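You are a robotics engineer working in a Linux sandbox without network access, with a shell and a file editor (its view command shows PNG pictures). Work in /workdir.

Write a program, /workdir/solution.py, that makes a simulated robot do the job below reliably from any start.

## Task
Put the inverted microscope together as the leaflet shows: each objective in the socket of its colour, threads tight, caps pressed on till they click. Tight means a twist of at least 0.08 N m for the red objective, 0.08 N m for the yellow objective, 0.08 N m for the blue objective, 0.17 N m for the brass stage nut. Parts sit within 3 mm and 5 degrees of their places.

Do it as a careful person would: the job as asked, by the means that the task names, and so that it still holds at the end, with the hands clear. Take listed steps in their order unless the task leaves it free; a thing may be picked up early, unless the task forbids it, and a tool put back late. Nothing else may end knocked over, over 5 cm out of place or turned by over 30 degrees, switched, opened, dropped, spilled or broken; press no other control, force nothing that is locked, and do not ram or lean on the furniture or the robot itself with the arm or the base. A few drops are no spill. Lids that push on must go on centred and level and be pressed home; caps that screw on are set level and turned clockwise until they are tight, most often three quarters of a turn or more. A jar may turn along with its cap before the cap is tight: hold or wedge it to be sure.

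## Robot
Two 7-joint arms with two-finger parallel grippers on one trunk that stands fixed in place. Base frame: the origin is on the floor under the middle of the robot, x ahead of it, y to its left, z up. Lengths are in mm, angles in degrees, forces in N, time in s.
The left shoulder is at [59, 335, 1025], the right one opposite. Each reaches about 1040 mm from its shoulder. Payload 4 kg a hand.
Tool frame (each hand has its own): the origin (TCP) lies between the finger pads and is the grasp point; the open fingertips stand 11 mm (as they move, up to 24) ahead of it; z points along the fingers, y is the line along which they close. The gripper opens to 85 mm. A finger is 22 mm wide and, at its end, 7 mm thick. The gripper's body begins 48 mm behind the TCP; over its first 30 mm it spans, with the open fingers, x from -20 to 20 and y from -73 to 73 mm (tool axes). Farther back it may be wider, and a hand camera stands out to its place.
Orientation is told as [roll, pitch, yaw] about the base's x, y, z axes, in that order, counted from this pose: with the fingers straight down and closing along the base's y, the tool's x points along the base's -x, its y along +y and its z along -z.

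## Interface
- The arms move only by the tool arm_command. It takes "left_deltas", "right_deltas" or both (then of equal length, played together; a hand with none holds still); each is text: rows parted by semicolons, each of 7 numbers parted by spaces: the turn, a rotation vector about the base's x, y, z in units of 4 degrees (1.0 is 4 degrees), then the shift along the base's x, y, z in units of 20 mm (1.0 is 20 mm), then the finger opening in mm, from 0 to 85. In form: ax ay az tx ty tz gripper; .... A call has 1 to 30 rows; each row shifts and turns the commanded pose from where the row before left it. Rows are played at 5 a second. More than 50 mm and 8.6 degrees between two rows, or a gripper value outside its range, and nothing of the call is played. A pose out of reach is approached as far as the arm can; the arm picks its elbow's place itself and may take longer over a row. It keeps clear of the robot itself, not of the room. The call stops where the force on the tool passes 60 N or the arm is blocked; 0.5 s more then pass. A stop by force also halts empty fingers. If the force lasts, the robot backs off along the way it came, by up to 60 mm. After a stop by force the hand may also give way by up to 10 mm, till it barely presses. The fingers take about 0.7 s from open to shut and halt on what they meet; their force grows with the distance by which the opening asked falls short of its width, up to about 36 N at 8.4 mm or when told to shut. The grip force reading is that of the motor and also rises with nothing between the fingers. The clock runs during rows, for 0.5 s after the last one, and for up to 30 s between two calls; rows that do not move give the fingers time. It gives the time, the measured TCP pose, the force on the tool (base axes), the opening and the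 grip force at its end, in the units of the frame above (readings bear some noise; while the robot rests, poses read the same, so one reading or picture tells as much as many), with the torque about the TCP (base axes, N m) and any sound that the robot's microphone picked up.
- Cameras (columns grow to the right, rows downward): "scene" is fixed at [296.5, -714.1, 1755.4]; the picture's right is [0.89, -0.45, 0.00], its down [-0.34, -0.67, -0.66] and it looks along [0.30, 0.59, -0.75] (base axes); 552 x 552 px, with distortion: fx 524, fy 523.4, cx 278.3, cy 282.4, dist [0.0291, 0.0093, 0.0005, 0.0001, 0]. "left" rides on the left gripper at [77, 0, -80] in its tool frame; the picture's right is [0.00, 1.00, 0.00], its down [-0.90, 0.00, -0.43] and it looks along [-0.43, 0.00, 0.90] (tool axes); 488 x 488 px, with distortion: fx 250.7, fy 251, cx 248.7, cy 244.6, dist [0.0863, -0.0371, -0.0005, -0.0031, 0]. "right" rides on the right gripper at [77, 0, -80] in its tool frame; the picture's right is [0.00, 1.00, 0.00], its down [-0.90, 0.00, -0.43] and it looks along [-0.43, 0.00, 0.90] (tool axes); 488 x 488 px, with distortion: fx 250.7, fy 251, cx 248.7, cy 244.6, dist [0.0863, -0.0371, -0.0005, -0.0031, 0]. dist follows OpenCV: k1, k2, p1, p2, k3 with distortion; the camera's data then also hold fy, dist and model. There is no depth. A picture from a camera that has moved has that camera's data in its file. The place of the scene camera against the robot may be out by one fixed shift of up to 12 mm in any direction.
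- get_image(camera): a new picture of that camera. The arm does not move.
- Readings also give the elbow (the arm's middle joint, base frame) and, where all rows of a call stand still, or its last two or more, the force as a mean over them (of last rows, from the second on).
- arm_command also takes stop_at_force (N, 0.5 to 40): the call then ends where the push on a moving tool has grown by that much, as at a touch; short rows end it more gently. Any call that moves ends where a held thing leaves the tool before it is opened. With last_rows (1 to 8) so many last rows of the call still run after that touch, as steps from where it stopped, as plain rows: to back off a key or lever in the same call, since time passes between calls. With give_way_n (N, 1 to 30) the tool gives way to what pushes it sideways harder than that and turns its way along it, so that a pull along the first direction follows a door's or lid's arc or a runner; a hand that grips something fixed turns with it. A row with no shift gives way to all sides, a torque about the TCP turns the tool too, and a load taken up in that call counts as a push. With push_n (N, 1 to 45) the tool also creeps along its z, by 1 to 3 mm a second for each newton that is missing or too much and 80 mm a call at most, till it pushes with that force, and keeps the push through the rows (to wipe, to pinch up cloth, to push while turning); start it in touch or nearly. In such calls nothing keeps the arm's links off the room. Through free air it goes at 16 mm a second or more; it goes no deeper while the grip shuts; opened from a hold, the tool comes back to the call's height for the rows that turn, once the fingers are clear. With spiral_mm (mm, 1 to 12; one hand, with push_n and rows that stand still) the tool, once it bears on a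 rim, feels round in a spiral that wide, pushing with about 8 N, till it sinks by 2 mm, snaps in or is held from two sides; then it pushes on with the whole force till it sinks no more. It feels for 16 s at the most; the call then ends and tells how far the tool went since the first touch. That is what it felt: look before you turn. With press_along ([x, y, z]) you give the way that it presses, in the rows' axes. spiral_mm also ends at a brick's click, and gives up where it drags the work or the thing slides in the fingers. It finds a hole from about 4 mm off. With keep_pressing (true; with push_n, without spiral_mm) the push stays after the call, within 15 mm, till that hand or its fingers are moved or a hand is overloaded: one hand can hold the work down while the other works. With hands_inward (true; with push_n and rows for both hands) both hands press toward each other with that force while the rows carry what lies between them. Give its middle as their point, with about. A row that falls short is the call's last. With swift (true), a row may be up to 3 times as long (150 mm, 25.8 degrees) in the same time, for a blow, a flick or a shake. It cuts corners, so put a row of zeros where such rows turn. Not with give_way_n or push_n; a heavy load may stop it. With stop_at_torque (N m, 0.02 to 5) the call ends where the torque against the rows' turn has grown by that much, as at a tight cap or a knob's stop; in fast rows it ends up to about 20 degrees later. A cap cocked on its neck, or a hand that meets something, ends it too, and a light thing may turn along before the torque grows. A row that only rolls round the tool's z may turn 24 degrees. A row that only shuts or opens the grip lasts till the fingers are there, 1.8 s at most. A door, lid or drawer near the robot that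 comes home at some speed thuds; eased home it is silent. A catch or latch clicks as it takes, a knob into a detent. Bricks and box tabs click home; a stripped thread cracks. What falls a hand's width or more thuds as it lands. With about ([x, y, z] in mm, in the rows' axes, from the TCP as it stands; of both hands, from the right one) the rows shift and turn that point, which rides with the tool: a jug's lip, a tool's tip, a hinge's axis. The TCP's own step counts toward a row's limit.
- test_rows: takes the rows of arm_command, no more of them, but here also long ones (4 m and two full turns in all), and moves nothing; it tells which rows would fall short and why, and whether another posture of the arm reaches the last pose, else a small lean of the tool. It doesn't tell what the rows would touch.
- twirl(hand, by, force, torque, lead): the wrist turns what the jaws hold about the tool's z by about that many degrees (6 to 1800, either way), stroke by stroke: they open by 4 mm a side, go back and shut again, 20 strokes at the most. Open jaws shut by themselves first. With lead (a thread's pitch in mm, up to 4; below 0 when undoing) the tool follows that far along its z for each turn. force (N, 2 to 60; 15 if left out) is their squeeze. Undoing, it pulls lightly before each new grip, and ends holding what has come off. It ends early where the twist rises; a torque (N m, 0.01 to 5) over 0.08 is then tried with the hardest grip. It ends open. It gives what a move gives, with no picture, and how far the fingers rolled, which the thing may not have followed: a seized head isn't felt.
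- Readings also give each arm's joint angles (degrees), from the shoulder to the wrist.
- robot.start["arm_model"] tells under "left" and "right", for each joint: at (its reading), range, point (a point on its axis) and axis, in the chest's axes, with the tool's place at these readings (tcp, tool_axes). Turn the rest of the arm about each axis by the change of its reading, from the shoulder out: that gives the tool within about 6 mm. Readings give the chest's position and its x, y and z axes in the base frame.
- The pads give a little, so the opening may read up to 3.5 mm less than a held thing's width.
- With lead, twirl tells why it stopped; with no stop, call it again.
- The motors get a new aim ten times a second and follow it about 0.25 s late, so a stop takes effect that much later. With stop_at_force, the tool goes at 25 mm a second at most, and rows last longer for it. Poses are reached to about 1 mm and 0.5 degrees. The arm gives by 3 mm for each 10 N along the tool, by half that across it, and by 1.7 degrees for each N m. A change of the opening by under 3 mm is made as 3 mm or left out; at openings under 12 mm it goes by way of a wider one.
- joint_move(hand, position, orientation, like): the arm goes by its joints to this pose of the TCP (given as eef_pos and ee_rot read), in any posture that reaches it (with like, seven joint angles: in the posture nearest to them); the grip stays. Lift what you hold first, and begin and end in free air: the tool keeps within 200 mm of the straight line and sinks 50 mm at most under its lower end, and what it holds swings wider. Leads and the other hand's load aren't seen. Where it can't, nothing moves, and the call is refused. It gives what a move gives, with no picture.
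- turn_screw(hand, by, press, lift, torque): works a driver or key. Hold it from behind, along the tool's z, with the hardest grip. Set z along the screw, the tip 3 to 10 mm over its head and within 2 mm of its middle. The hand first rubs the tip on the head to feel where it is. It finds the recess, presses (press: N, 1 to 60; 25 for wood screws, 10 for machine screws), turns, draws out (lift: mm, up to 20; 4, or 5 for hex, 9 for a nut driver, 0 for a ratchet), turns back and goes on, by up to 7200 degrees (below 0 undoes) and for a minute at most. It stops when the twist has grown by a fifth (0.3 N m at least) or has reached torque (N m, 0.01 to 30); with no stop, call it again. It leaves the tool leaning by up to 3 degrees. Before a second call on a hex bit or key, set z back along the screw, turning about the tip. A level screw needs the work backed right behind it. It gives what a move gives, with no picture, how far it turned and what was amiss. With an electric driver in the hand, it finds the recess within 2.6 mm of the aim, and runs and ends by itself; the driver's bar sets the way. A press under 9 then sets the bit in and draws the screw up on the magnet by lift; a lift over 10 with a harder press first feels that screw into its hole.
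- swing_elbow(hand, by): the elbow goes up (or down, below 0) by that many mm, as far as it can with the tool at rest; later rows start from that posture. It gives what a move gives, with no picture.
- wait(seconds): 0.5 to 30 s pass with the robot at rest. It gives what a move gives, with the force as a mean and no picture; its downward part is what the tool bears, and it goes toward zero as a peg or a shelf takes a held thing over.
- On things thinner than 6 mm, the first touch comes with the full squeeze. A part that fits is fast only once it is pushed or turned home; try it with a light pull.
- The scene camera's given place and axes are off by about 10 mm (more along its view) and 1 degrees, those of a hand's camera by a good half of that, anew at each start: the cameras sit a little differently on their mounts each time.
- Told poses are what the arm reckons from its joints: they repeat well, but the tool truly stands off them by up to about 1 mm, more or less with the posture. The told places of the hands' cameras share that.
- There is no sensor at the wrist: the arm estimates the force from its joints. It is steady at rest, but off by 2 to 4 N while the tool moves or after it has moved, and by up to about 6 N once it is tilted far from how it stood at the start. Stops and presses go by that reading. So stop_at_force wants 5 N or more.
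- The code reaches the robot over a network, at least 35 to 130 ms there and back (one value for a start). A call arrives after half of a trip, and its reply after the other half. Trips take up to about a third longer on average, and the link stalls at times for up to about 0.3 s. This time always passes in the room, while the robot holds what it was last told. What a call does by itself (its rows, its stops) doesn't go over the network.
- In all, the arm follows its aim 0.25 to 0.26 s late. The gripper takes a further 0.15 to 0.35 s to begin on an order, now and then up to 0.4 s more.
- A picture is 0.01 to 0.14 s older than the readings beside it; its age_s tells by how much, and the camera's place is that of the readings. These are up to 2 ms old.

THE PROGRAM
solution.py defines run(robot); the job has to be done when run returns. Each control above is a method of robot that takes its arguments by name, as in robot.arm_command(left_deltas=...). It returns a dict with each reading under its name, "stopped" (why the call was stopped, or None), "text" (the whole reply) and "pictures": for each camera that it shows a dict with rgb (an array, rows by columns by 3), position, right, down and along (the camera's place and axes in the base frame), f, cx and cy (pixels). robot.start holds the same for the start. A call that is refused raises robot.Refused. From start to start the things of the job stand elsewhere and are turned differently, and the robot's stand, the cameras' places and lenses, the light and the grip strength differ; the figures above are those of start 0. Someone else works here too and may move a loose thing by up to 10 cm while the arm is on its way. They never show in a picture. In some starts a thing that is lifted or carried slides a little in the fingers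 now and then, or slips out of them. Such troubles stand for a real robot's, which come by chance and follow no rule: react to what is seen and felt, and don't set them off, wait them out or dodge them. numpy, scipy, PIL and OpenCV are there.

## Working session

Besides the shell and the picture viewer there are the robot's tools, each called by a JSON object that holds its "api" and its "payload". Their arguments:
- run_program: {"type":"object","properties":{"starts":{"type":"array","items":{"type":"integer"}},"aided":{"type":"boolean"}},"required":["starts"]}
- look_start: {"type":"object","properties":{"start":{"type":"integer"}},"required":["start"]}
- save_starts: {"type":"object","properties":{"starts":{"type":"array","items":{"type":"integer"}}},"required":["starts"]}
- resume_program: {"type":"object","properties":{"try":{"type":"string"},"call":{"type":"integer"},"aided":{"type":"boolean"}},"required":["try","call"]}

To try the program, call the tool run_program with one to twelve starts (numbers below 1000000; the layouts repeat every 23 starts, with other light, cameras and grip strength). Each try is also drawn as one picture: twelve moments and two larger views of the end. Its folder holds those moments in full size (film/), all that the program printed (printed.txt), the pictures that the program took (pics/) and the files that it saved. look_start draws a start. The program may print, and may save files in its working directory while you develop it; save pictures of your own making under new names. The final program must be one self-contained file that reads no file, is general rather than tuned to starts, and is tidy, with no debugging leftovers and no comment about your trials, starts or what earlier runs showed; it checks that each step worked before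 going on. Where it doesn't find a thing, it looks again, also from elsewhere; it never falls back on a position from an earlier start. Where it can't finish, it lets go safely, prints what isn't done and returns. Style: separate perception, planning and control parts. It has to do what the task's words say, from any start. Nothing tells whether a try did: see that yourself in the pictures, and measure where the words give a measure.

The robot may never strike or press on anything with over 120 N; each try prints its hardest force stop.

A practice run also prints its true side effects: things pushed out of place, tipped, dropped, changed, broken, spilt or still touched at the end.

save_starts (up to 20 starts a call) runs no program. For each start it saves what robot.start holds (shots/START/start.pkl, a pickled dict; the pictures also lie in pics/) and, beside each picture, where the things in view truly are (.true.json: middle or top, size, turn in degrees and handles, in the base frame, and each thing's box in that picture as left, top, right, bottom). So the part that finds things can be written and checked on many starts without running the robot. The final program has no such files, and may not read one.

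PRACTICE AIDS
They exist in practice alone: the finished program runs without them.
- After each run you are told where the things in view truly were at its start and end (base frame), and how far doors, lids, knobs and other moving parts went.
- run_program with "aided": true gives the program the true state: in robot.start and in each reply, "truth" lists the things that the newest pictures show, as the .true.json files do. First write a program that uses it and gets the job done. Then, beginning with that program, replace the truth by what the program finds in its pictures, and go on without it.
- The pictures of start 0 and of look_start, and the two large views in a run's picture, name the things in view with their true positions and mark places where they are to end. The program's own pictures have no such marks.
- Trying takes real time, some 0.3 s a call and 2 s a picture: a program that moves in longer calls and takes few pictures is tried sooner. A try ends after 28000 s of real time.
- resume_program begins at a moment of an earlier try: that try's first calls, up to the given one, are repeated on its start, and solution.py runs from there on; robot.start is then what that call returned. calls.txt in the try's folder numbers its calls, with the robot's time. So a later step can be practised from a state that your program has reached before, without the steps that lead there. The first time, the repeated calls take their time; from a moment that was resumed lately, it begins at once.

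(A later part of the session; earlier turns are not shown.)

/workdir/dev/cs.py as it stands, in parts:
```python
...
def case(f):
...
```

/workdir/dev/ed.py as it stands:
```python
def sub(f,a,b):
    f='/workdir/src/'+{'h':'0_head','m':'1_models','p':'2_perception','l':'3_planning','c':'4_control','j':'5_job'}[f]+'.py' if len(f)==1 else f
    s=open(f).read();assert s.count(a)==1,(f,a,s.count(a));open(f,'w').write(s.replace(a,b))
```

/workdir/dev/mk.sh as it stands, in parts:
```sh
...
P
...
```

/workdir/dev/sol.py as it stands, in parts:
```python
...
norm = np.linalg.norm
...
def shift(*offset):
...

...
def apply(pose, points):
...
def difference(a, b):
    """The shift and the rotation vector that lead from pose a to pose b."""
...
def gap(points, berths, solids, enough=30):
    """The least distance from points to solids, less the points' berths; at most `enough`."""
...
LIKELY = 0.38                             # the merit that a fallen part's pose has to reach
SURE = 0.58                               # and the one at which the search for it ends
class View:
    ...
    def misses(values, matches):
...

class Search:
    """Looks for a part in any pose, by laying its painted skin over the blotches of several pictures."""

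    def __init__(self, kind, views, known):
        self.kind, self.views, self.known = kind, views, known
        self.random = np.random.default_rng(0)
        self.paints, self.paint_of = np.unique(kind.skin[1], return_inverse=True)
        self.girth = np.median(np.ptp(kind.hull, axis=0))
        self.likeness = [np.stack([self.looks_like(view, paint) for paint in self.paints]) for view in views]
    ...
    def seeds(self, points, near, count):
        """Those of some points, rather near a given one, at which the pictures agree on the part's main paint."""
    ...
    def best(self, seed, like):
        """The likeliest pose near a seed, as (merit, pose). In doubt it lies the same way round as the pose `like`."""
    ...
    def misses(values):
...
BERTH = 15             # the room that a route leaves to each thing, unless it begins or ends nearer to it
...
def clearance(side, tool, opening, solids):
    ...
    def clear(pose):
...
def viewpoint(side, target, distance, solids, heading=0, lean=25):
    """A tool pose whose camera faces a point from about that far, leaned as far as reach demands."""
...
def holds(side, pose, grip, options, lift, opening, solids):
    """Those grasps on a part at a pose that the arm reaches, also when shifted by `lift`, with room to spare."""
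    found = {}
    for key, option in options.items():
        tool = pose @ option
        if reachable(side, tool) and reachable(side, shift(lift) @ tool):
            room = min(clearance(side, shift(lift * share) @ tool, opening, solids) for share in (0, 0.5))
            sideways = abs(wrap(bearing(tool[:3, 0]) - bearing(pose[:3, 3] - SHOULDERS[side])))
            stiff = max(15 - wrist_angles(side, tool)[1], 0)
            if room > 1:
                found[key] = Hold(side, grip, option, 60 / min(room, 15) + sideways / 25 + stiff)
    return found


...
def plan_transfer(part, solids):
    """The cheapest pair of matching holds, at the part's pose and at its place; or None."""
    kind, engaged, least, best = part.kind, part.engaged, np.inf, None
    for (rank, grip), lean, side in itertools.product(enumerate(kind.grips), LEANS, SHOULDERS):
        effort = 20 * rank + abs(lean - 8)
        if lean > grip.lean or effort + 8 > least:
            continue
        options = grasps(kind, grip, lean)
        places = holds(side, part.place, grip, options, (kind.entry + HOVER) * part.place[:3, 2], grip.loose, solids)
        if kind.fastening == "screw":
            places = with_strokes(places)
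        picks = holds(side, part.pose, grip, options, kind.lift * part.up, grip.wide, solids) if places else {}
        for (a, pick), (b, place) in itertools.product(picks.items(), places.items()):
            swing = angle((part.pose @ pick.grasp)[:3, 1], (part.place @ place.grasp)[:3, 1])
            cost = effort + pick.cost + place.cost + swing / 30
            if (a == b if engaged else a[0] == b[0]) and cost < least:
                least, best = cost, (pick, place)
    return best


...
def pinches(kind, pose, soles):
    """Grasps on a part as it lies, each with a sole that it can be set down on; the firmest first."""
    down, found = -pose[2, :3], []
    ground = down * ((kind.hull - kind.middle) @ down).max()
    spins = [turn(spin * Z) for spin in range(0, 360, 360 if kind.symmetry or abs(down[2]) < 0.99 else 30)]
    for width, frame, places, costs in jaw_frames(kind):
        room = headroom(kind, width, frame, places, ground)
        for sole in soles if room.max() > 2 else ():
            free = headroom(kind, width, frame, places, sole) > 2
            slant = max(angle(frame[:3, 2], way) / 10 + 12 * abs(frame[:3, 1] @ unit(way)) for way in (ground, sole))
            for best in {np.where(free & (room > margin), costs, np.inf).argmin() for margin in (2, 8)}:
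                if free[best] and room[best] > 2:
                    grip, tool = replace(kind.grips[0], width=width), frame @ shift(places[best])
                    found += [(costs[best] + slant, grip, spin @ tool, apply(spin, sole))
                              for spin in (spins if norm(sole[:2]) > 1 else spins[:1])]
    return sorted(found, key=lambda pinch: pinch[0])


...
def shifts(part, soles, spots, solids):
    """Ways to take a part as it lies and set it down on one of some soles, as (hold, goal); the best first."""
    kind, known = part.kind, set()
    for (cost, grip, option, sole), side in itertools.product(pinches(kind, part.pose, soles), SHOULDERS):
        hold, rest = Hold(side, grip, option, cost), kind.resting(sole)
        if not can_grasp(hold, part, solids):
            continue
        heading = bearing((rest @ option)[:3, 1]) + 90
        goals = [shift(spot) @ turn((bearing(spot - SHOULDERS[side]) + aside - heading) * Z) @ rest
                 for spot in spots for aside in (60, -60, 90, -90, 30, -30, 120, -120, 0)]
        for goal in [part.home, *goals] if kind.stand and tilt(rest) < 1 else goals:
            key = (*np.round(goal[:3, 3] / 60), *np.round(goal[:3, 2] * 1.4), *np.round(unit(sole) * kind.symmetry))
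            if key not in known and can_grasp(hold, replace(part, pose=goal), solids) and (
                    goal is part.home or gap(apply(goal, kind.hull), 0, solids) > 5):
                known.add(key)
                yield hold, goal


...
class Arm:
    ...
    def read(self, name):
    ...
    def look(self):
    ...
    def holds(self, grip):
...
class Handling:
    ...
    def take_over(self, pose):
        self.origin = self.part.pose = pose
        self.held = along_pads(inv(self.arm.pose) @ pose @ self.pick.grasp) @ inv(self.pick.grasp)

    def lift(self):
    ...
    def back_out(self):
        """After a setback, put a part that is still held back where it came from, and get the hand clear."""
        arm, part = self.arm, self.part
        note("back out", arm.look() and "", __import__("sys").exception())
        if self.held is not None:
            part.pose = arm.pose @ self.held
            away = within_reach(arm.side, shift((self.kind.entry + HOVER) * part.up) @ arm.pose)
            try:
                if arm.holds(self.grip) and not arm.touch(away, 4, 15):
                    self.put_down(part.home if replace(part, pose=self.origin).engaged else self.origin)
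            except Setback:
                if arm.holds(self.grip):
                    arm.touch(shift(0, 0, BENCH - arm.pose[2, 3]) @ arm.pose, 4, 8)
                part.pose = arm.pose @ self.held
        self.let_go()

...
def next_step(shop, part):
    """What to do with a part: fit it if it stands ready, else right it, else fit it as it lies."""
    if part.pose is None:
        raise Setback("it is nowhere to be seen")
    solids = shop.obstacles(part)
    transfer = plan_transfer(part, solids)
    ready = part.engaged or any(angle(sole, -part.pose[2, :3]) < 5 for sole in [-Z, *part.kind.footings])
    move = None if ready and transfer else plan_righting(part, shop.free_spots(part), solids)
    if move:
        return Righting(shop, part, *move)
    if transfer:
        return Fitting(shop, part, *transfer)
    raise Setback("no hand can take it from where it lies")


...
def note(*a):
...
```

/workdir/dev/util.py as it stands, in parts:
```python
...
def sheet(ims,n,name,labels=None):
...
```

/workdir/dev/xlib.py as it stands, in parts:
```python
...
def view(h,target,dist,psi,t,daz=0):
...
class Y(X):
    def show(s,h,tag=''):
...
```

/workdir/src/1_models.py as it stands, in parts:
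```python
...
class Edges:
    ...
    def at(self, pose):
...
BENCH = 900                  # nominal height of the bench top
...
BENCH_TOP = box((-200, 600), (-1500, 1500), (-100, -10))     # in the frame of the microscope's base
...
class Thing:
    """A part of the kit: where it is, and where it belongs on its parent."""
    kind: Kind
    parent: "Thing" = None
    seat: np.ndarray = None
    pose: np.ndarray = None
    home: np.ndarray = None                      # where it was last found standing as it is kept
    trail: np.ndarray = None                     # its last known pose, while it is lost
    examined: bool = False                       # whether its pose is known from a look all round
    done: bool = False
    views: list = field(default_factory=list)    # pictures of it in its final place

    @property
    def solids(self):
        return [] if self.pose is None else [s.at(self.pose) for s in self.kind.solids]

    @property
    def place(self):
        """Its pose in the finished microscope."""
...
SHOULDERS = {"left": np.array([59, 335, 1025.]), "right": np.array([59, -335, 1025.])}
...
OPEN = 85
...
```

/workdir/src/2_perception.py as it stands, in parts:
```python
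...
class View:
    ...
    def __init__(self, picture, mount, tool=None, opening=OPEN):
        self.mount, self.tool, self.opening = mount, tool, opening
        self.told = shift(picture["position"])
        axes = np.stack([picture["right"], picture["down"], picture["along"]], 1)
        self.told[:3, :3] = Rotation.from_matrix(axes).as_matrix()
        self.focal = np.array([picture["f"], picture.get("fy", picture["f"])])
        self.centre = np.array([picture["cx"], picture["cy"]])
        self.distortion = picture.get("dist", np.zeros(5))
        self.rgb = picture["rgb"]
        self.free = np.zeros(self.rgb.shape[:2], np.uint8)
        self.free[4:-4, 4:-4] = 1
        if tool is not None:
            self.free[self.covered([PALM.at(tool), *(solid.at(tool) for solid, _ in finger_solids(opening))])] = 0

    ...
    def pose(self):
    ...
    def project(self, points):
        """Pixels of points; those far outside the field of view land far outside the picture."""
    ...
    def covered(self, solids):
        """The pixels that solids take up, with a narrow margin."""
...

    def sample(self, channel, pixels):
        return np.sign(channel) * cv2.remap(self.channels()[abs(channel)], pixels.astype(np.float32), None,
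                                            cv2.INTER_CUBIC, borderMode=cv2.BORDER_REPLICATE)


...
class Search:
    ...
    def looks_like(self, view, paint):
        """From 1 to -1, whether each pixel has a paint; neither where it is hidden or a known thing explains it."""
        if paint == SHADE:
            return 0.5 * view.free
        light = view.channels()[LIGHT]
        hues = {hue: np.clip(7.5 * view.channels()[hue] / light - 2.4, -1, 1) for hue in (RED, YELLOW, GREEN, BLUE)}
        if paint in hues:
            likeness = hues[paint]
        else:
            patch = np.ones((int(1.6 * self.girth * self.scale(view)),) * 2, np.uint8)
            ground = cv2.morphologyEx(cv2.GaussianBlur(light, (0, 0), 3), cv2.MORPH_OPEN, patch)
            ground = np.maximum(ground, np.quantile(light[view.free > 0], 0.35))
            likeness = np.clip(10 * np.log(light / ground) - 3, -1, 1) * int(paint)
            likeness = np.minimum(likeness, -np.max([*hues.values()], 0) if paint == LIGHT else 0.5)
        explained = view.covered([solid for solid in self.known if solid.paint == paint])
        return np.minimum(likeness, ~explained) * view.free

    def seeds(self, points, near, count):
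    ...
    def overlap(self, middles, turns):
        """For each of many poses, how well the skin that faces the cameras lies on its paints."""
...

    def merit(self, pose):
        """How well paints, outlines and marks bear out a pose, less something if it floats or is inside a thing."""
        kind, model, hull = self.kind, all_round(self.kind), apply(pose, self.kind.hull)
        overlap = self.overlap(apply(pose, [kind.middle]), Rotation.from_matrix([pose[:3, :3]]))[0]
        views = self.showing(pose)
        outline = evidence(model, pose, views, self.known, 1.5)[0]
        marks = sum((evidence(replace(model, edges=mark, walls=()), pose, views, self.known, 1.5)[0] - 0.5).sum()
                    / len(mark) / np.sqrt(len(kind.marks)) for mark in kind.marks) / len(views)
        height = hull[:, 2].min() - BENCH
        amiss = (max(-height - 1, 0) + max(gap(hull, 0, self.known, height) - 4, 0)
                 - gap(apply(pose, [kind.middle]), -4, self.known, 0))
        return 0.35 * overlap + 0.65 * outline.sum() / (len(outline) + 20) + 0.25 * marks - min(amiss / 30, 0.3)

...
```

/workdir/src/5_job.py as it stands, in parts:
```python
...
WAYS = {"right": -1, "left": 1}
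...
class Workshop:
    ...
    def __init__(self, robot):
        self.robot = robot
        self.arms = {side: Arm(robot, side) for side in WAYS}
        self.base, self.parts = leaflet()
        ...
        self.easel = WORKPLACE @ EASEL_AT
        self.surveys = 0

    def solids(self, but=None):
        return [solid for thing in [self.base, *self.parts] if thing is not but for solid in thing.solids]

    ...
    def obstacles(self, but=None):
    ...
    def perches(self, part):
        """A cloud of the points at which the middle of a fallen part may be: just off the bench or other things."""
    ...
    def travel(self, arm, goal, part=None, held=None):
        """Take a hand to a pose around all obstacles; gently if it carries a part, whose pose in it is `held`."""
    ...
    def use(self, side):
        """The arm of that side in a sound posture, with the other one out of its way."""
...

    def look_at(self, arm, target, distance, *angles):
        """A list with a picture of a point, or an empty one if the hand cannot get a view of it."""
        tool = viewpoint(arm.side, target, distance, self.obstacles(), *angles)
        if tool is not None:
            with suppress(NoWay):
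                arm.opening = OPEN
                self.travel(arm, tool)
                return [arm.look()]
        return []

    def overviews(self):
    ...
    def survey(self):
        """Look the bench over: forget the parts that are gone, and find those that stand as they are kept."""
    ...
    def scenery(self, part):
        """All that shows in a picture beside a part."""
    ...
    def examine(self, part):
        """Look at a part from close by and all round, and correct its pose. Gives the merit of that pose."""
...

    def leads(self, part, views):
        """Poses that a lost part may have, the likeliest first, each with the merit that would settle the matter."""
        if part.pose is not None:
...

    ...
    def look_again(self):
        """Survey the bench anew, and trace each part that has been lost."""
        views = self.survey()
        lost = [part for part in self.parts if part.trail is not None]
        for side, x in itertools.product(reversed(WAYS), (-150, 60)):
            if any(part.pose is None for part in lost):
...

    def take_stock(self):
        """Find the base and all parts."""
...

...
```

View /workdir/v/a.png

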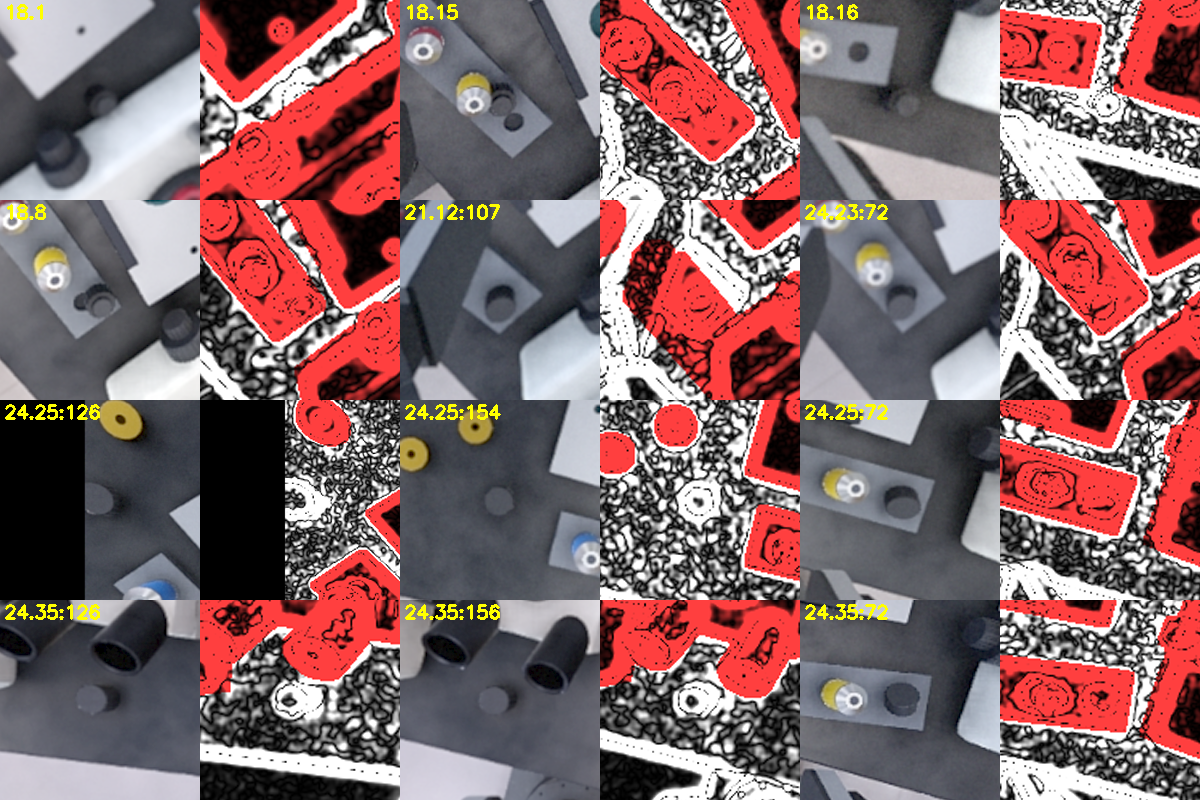

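```bash
cd /workdir && rm -rf src_bak4; cp -r src src_bak4; cd dev && PYTHONPATH=. python - <<'E'
from ed import *
sub('p','''        self.free = np.zeros(self.rgb.shape[:2], np.uint8)
''','''        self.news = 0                     # from -1 to 1, whether each pixel differs from an earlier picture
        self.free = np.zeros(self.rgb.shape[:2], np.uint8)
''')
sub('p','''    def sample(self, channel, pixels):''','''    def compare(self, earlier, ignored):
        """Note what is new since an earlier picture from the same place, except where some solids show."""
        corners = apply(self.pose, list(itertools.product((-200, 200), (-200, 200), [330])))
        warp = cv2.getPerspectiveTransform(*(view.project(corners).astype(np.float32) for view in (earlier, self)))
        then, now = (cv2.GaussianBlur(np.log(view.rgb + np.float32(10)), (0, 0), 1.3) for view in (earlier, self))
        then = cv2.warpPerspective(then, warp, self.free.shape[::-1], borderMode=cv2.BORDER_REPLICATE)
        then += np.median(now - then, (0, 1))
        change = np.maximum(np.maximum(now - cv2.dilate(then, None), cv2.erode(then, None) - now), 0).mean(2)
        change = cv2.morphologyEx(change, cv2.MORPH_CLOSE, np.ones((7, 7), np.uint8))
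        self.news = np.minimum(change / 0.025 - 1, 1) * ~self.covered(ignored)

    def sample(self, channel, pixels):''')
sub('p','''        return np.minimum(likeness, ~explained) * view.free
''','''        return np.clip(np.minimum(likeness, ~explained) + view.news, -1, 1) * view.free
''')
sub('p','''    def merit(self, pose):
        """How well''','''    def agreement(self, pose):
        return self.overlap(apply(pose, [self.kind.middle]), Rotation.from_matrix([pose[:3, :3]]))[0]

    def merit(self, pose):
        """How well''')
sub('p','''        overlap = self.overlap(apply(pose, [kind.middle]), Rotation.from_matrix([pose[:3, :3]]))[0]
        views =''','''        overlap, views = self.agreement(pose),''')
E
grep -n "overlap, views" ../src/2_perception.py; ./mk.sh
cat > k4.py <<'E'
from cs import *
n,shop,p,A,t,d=case('27.59:85');n,shop,p,B,t,d=case('27.59:250');ims=[]
for a,b in zip(A[-4:],B[-4:]):
    print(difference(a.tool,b.tool));b.compare(a,[]);ims+=[cv2.resize(x,(300,300),interpolation=3) for x in (b.rgb,np.dstack([b.news*127+127]*3).astype('uint8'))]
sheet(ims,4,'a',['']*8)
E
python k4.py
```

```text
382:        overlap, views = self.agreement(pose), self.showing(pose)
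-rw-r--r-- 1 agent agent 108698 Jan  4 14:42 solution.py
(array([-0.5,  0.4,  0.1]), array([0.3, 0. , 0. ]))
(array([0. , 0.1, 0.1]), array([-0.12, -0.18,  0.07]))
(array([-0.5,  0.9,  0.6]), array([ 0.02, -0.14,  0.27]))
(array([-1.5,  0.1,  1.6]), array([-0. ,  0. , -0.4]))
```

View /workdir/v/a.png

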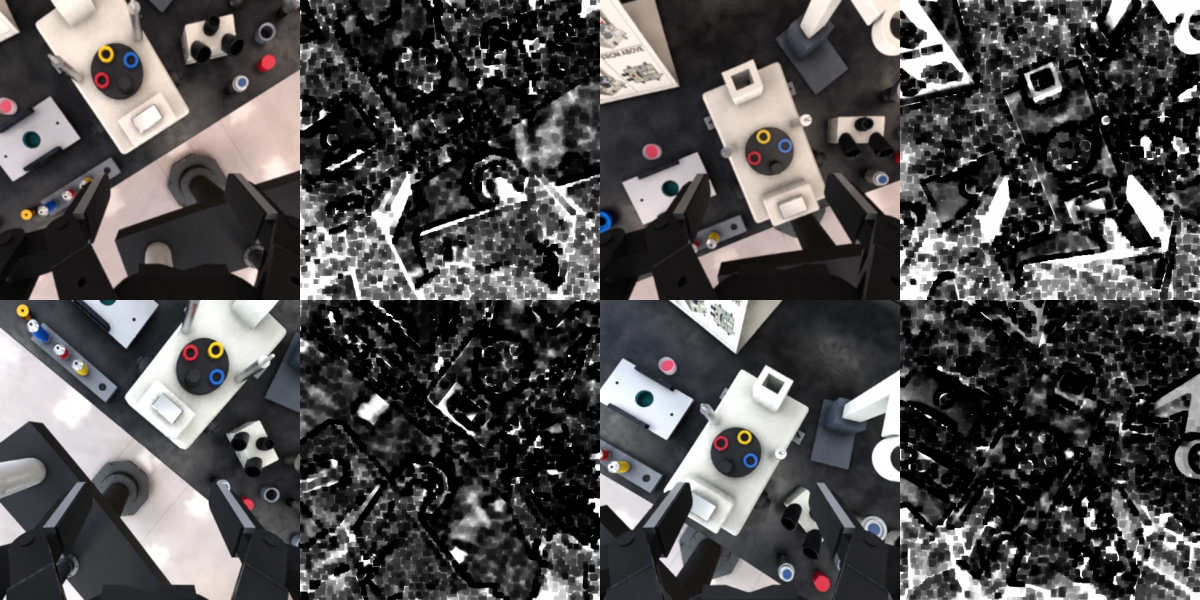

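```bash
cd /workdir/dev && PYTHONPATH=. python - <<'E'
from ed import *
sub('p','change / 0.025 - 1','change / 0.04 - 1')
sub('m','''    examined: bool = False ''','''    misses: list = field(default_factory=list)   # where it seemed to be, but could not be taken
    examined: bool = False ''')
sub('j','''        self.surveys = 0

''','''        self.surveys = 0
        self.album = []                      # pictures of the bench as it was at first

''')
sub('j','''    def look_at(self, arm, target, distance, *angles):
        """A list with a picture of a point, or an empty one if the hand cannot get a view of it."""
        tool = viewpoint(arm.side, target, distance, self.obstacles(), *angles)
        if tool is not None:
            with suppress(NoWay):
                arm.opening = OPEN
                self.travel(arm, tool)
                return [arm.look()]
        return []
''','''    def look_from(self, arm, tool):
        """A list with a picture taken at a pose of the tool, or an empty one if the hand cannot get there."""
        if tool is not None and clearance(arm.side, tool, OPEN, self.obstacles()) > BERTH:
            with suppress(NoWay):
                arm.opening = OPEN
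                self.travel(arm, tool)
                return [arm.look()]
        return []

    def look_at(self, arm, target, distance, *angles):
        return self.look_from(arm, viewpoint(arm.side, target, distance, self.obstacles(), *angles))
''')
s=open('../src/5_job.py').read()
a=s.index('    def leads(self');b=s.index('    def take_stock')
s=s[:a]+'''    def leads(self, part, search):
        """Poses that a lost part may have, the likeliest first, each with the merit that would settle the matter."""
        if part.pose is not None:
            yield part.pose, LIKELY + 0.05
        if norm((part.trail - part.place)[:3, 3]) < part.kind.entry + 40:
            yield part.place, SURE
        below = apply(lowered(part.kind, part.trail, search.known), part.kind.middle)
        rated = [search.best(seed, part.trail) for seed in (below, *search.seeds(self.perches(part), below, 5))]
        note("leads", *[(round(float(m), 2), p[:3, 3].round().tolist()) for m, p in rated])
        rated.sort(key=lambda pair: part.doubt(pair[1]) - pair[0])
        yield from ((pose, SURE) for _, pose in rated[:4])

    def trace(self, part, views):
        """Find a lost part in whatever pose it lies: roughly in wide views, then from close by."""
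        search, found = Search(part.kind, views, self.scenery(part)), []
        for pose, enough in self.leads(part, search):
            if all(norm((pose - other)[:3, 3]) > 20 for _, other in found):
                part.pose = pose
                merit = self.examine(part) + 0.2 * search.agreement(part.pose) - 0.05 - part.doubt(part.pose)
                note("in all", merit)
                found.append((merit, part.pose))
                if merit > enough:
                    break
        merit, pose = max(found, key=lambda pair: pair[0])
        part.pose, part.trail = (pose, None) if merit > LIKELY else (None, part.trail)

    def retake_album(self):
        """New pictures from the places of the first ones, each of which knows what has changed in it."""
        ignored = [solid.at(pose) for part in self.parts for pose in (part.home, part.pose) if pose is not None
                   for solid in part.kind.solids]
        for (side, arm), earlier in itertools.product(self.arms.items(), self.album):
            for view in self.look_from(self.use(side), earlier.tool) if earlier.mount is arm.mount else ():
                view.compare(earlier, ignored)
                yield view

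    def look_again(self):
        """Survey the bench anew, and trace each part that has been lost."""
        views = self.survey()
        lost = [part for part in self.parts if part.trail is not None]
        if any(part.pose is None for part in lost):
            views = [*self.retake_album(), *views[self.surveys % 2::2]]
        for part in sorted(lost, key=lambda part: (part.pose is None, -part.kind.radius)):
            self.trace(part, views)

'''+s[b:]
open('../src/5_job.py','w').write(s)
sub('j','''            self.survey()
        self.fixtures = [BENCH_TOP.at(self.base.pose)]
''','''            self.album = self.survey()
        self.fixtures = [BENCH_TOP.at(self.base.pose)]
        for side, x in itertools.product(reversed(WAYS), (-150, 60)):
            self.album += self.look_at(self.use(side), apply(self.base.pose, (x, 0, 50)), 330, 0, 20)
''')
sub('p','''class Search:''','''def lowered(kind, pose, solids):
    """A pose taken straight down until the part meets the bench or a solid."""
    hull = apply(pose, kind.hull)
    height = hull[:, 2].min() - BENCH
    drop = next((drop for drop in np.arange(0, height, 4) if gap(hull - drop * Z, 0, solids) < 0), height)
    return shift(0, 0, -drop) @ pose


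class Search:''')
E
grep -n "def lose" -A4 ../src/1_models.py
```

```text
327:    def lose(self):
328-        if self.pose is not None:
329-            self.trail, self.pose, self.examined = self.pose, None, False
330-
331-
```

```bash
cd /workdir/dev && PYTHONPATH=. python - <<'E'
from ed import *
sub('m','''    misses: list = field(default_factory=list)   # where it seemed to be, but could not be taken
''','''    misses: list = field(default_factory=list)   # poses in which it seemed to lie, but was not got hold of
    fumbles: list = field(default_factory=list)  # poses of the tool in the grasps that came to nothing
''')
sub('m','''    def lose(self):''','''    def doubt(self, pose):
        """How much less a sighting is worth for the misses at that spot."""
        return 0.08 * sum(norm((pose - miss)[:3, 3]) < 15 for miss in self.misses)

    def wariness(self, grasp):
        """How much more a grasp costs for the times that one like it came to nothing."""
        differences = (difference(self.pose @ grasp, tool) for tool in self.fumbles)
        return 10 * sum(norm(offset) < 12 and norm(rotation) < 25 for offset, rotation in differences)

    def lose(self):''')
sub('l','cost = effort + pick.cost + place.cost + swing / 30','cost = effort + pick.cost + place.cost + swing / 30 + wariness[a]')
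sub('l','''        picks = holds(side, part.pose, grip, options, kind.lift * part.up, grip.wide, solids) if places else {}
''','''        picks = holds(side, part.pose, grip, options, kind.lift * part.up, grip.wide, solids) if places else {}
        wariness = {key: part.wariness(pick.grasp) for key, pick in picks.items()}
''')
sub('l','''    kind, known = part.kind, set()
    for (cost, grip, option, sole), side in itertools.product(pinches(kind, part.pose, soles), SHOULDERS):''','''    kind, known = part.kind, set()
    options = sorted(pinches(kind, part.pose, soles), key=lambda pinch: pinch[0] + part.wariness(pinch[2]))
    for (cost, grip, option, sole), side in itertools.product(options, SHOULDERS):''')
sub('l','''each with a sole that it can be set down on; the firmest first."""''','''as (cost, grip, grasp, a sole that it can be set down on)."""''')
sub('l','''    return sorted(found, key=lambda pinch: pinch[0])
''','''    return found
''')
sub('j','''        except Setback:
            self.back_out()
            raise
''','''        except Setback:
            self.part.fumbles.append(self.origin @ self.pick.grasp)
            self.back_out()
            raise
''')
sub('j','''        self.origin = self.part.pose = pose
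''','''        self.origin = self.part.pose = pose
        self.part.misses.clear()
''')
sub('j','''    solids = shop.obstacles(part)
    transfer =''','''    part.misses.append(part.pose)
    solids = shop.obstacles(part)
    transfer =''')
E
grep -A45 '== 15' ../runs/024_start23/notes.txt | grep -E 'righting|!|back out|put down' | cut -c1-250;  grep -A45 '== 15' ../runs/024_start37/notes.txt | grep -E 'righting|plan|!' | cut -c1-250; grep -E '^(2199|2200|2260|2261|2262|2263) ' ../runs/024_start23/log.txt | cut -c1-200; grep -E '^148[2-4] ' ../runs/024_start37/log.txt | cut -c1-200
```

```text
   righting right 24.00 13.07 0.00 -0.00 [ 644.84 -197.42  920.99] 90.00
      ! 2200 {'stopped in row 7 (right hand)': 'the held thing left the tool; the commanded pose is now the measured one'}
   back out  the right arm was stopped: stopped in row 7 (right hand): the held thing left the tool; the commanded pose is now the measured one
   righting right 24.00 13.07 0.00 -0.00 [ 644.84 -197.42  920.99] 90.00
   put down [-0.49 -0.81 49.75]
      ! 2247 {'the right tool went since the first touch': [2.1, -0.7, -42.4], 'stopped in row 2 (right hand)': 'it sank and bears again, or is held from two sides; the commanded pose is now the measured one'}
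   righting left 22.00 13.05 -26.03 60.00 [858.88 477.69 915.  ] 90.00
   back out  the left arm fell short of its aim
   plan right 20.00 -3.23 -36.62 0 4.68 5.27
   righting right 22.00 12.47 32.03 -54.00 [ 145.4  -442.67  915.  ] 90.00
      ! 1484 {'the right upper arm leant on something, up to 16 N': ''}
   plan right 50.00 -51.29 -36.61 0 4.03 5.27
   plan right 55.00 -40.54 -36.61 0 9.47 5.27
2199 6336.3 r 1  [731.9,-254.9,931.3] [4.0,0.2,-113.7] F [-4.2,-0.1,4.4] T [0.12,-0.24,0.02] w 24.0 36.1 q [7,54,0,40,2,81,58] 
2200 6338.0 r 9  [732.3,-254.4,980.3] [4.2,0.1,-113.8] F [-3.0,0.2,2.0] T [-0.05,-0.27,0.05] w 12.1 0.0 q [7,54,0,31,2,90,59] {'stopped': 'stopped in row 7 (right hand): the held thing left the tool; 
2260 6560.8 r 15  [450.7,-481.1,1199.6] [-0.2,15.0,164.8] F [-1.8,-0.8,2.7] T [0.02,0.18,0.05] w 84.7 0.0 q [7,3,33,76,-5,85,10] 
2261 6566.8 l 30  [415.5,-34.4,1198.5] [-1.2,-25.3,56.1] F [0.4,1.7,1.5] T [-0.28,0.16,0.04] w 38.5 0.0 q [68,37,29,31,8,117,84] 
2262 6567.8 l 2  [422.3,-45.3,1174.0] [-1.2,-25.4,56.2] F [1.1,0.8,0.5] T [-0.2,0.07,0.18] w 38.5 0.0 q [68,38,28,34,8,113,82] 
2263 picture left
1482 4050.7 r 9  [482.5,-620.7,997.5] [0.1,32.0,99.1] F [0.0,-1.4,-5.8] T [0.42,0.48,-0.01] w 19.5 41.8 q [0,20,23,100,26,46,-75] 
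1483 4057.6 r 30  [287.0,-528.5,1052.7] [37.5,-13.9,163.5] F [-0.2,-1.2,-5.2] T [0.25,0.13,0.14] w 19.5 41.6 q [7,8,15,110,33,82,-14] 
1484 4063.2 r 25  [256.4,-565.9,1017.1] [0.4,-53.6,-141.5] F [1.4,0.0,-7.7] T [-0.1,0.33,0.03] w 20.1 41.0 q [-1,23,13,109,36,85,38] {'the right upper arm leant on something,up to 16 N': ''}
```

```bash
cd /workdir && wc -l src/* && cat dev/mk.sh && cat dev/hook.py
```

```text
   137 src/0_head.py
   395 src/1_models.py
   500 src/2_perception.py
   325 src/3_planning.py
   212 src/4_control.py
   477 src/5_job.py
  2046 total
#!/bin/bash
# usage: mk.sh [final] | mk.sh [run part_index|- [python lines]]
cd /workdir; python dev/lint.py; cat src/*.py dev/hook.py > dev/sol.py
if [ "$1" = final ]; then cat src/*.py | grep -v '^ *note(' > solution.py; exit; fi
cp dev/sol.py solution.py
if [ -n "$1" ] && [ "$1" != - ]; then python - $1 $2 <<'P' >> solution.py
import sys,pickle,glob,base64,zlib
k=sys.argv[2];k=('call',int(k[1:])) if k[0]=='c' else int(k)
f=glob.glob('runs/%s*/all.pkl'%sys.argv[1])[0];d=pickle.load(open(f,'rb'))[1][k]
print('RESUME = pickle.loads(__import__("zlib").decompress(__import__("base64").b64decode(%r)))'%base64.b64encode(zlib.compress(pickle.dumps(d))))
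print(f,'resume at call',d['n'],file=sys.stderr)
P
fi
echo "$3" >> solution.py; ls -la solution.py


# ---------------------------------------------------------------- development harness
import pickle, time, traceback, os, copy
np.set_printoptions(precision=2, suppress=True, linewidth=200)
NOTES = []
def note(*a):
    NOTES.append(' '.join(['  '] + [('%.2f' % v if isinstance(v, (float, np.floating)) else str(v)) for v in a]))
class Spy:
    def __init__(s, robot):
        s.r = robot; s.start = robot.start; s.Refused = robot.Refused; s.n = 0; s.pics = []; s.log = []; s.last = robot.start; s.tag = ''; s.truth = None
    def __getattr__(s, name):
        def call(**kw):
            s.n += 1
            o = getattr(s.r, name)(**kw)
            if name == 'get_image':
                p = o['pictures'][kw['camera']]
                s.pics.append(dict(p, cam=kw['camera'], n=s.n, tag=s.tag, truth=o.get('truth'), state={k: v for k, v in s.last.items() if k not in ('pictures', 'text')}))
                s.truth = o.get('truth'); s.log.append('%d picture %s' % (s.n, kw['camera']))
            else:
                s.last = o; h = kw.get('hand') or ('right' if 'right_deltas' in kw else 'left')
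                ex = {k: v for k, v in o.items() if not k.startswith(('left', 'right', 'chest', 'stops so')) and k not in ('text', 't', 'truth', 'pictures') and v is not None}
                s.log.append(' '.join(map(str, [s.n, o['t'], h[0], kw.get(h + '_deltas', '').count(';') + 1, {k: v for k, v in kw.items() if 'deltas' not in k and k not in ('position', 'orientation', 'like', 'press_along')} or '', o[h + '_eef_pos'], o[h + '_ee_rot'], 'F', o[h + '_ft_force'], 'T', o[h + '_wrist_torque'], 'w', o[h + '_gripper_width'], o[h + '_finger_force'], 'q', [int(v) for v in o[h + '_joint angles']], ex or ''])).replace(', ', ','))
                snd = {k: v for k, v in ex.items() if k != 'stopped' and 'as much as was asked' not in str(v) and 'torque grew' not in str(v)}
                if snd: note('   !', s.n, str(snd)[:200])
            return o
        return call
_vi = View.__init__
def _init(s, picture, mount, tool=None, opening=OPEN):
    _vi(s, picture, mount, tool, opening); s.args = (dict(picture), tool, opening)
View.__init__ = _init
def dump(job):
    side = lambda v: [a.side for a in job.arms.values() if a.mount is v.mount][0]
    return dict(n=job.robot.n, arms={k: (a.aim.copy(), a.opening, a.mount.copy(), {x: y for x, y in a.reading.items() if x != 'pictures'}) for k, a in job.arms.items()},
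                things=[(copy.copy(t.pose), t.done, [(side(v), v.args) for v in t.views]) for t in [job.base, *job.parts]],
                homes=[t.home for t in job.parts], easel=job.easel, fixtures=[(s.pose, s.half, s.round, s.paint) for s in job.fixtures])
def restore(job, d):
    for k, (aim, op, m, rd) in d['arms'].items():
        a = job.arms[k]; a.aim, a.opening, a.reading = aim, op, rd; a.mount[:] = m
    for t, (pose, done, vs) in zip([job.base, *job.parts], d['things']):
        t.pose, t.done, t.views = pose, done, [View(a[0], job.arms[s].mount, *a[1:]) for s, a in vs]
    for t, h in zip(job.parts, d.get('homes', [])): t.home = h; t.trail = h if t.pose is None else None
    job.fixtures = [BENCH_TOP.at(job.base.pose)]; job.easel = d.get('easel', job.base.pose @ shift(205, 300, 0)); job.surveys = 1
    job.robot.n = d['n']
GO_ON = False; RESUME = None; LAST = 99; SKIP = ()
_run, _install, _stock, _ai = run, install, Workshop.take_stock, next_step
STATES = {}
class Enough(BaseException): pass
def next_step(job, part):
    STATES[('call', job.robot.n)] = dump(job); note('step at call', job.robot.n); return _ai(job, part)
_ex = Workshop.examine
def true_of(job, part, pics):
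    K = part.kind; c = apply(part.pose, (K.hull.max(0) + K.hull.min(0)) / 2)
    T = [t for p in pics for t in p['truth'] or [] if t['name'].replace('port ', '') == K.name]
    if T:
        t = min(T, key=lambda t: norm(c - t['centre'])); note('  TRUE tilt', t['tilt'], 'err', (c - t['centre']).round(1))
def _examine(job, part):
    k = len(job.robot.pics); d = dump(job); m = _ex(job, part); true_of(job, part, job.robot.pics[k:])
    STATES[('exam', job.robot.n)] = dict(d, part=job.parts.index(part), pose=part.pose.copy(), merit=m, pics=[p['n'] for p in job.robot.pics[k:]]); note('  exam', job.robot.n); return m
Workshop.examine = _examine
_tr = Workshop.trace
def _trace(job, part, views):
    STATES[('trace', job.robot.n)] = dict(dump(job), part=job.parts.index(part), trail=part.trail, pics=[p['n'] for p in job.robot.pics if any(v.rgb is p['rgb'] for v in views)]); note('trace', part.kind.name, job.robot.n); _tr(job, part, views)
Workshop.trace = _trace
def install(job, part):
    i = job.parts.index(part)
    if part.done: return
    STATES.setdefault(i, dump(job))
    if i > LAST: raise Enough
    if i in SKIP: part.done = True; return
    job.robot.tag = '%d %s' % (i, part.kind.name); job.robot.log.append('== ' + job.robot.tag)
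    NOTES.append('== %d %s call %d t %s' % (i, part.kind.name, job.robot.n, job.robot.last.get('t')))
    if getattr(part.parent, 'failed', 0): part.failed = part.done = True; return
    try: _install(job, part)
    except Setback:
        if not GO_ON: raise
        part.failed = part.done = True; note('FAILED'); return
    T = [t for t in job.robot.truth or [] if t['name'].replace('port ', '') == part.kind.name]
    if T and part.pose is not None:
        c = apply(part.pose, ({HEAD: -15.7, PILLAR: -57}.get(part.kind, 0), 0, part.kind.height / 2)); t = min(T, key=lambda t: norm(c - t['centre']))
        note('TRUTH', apply(inv(job.base.pose), t['centre']).round(1), 'tilt', t['tilt'], 'yaw', t['yaw'], 'err', (c - t['centre']).round(1))
def stock(job):
    global JOB
    JOB = job
    if RESUME: restore(job, RESUME)
    else:
        _stock(job); note('mounts', *[a.mount for a in job.arms.values()], job.base.pose[:3, 3], bearing(job.base.pose[:, 0]))
Workshop.take_stock = stock
def run(robot):
    T0 = time.time(); spy = Spy(robot)
    try: _run(spy)
    except Enough: pass
    except Exception: print("\n".join(l for l in traceback.format_exc().split("\n") if "^^" not in l)[-420:])
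    finally:
        note('END t', spy.last.get('t'), 'real', int(time.time() - T0), 'cpu', int(time.process_time()), 'MB', __import__('resource').getrusage(0).ru_maxrss // 1024, 'calls', spy.n, 'pics', len(spy.pics))
        open('notes.txt', 'w').write('\n'.join(NOTES) + '\n'); open('log.txt', 'w').write('\n'.join(spy.log) + '\n')
        STATES['end'] = dump(JOB); pickle.dump((spy.pics, STATES), open('all.pkl', 'wb'))
```

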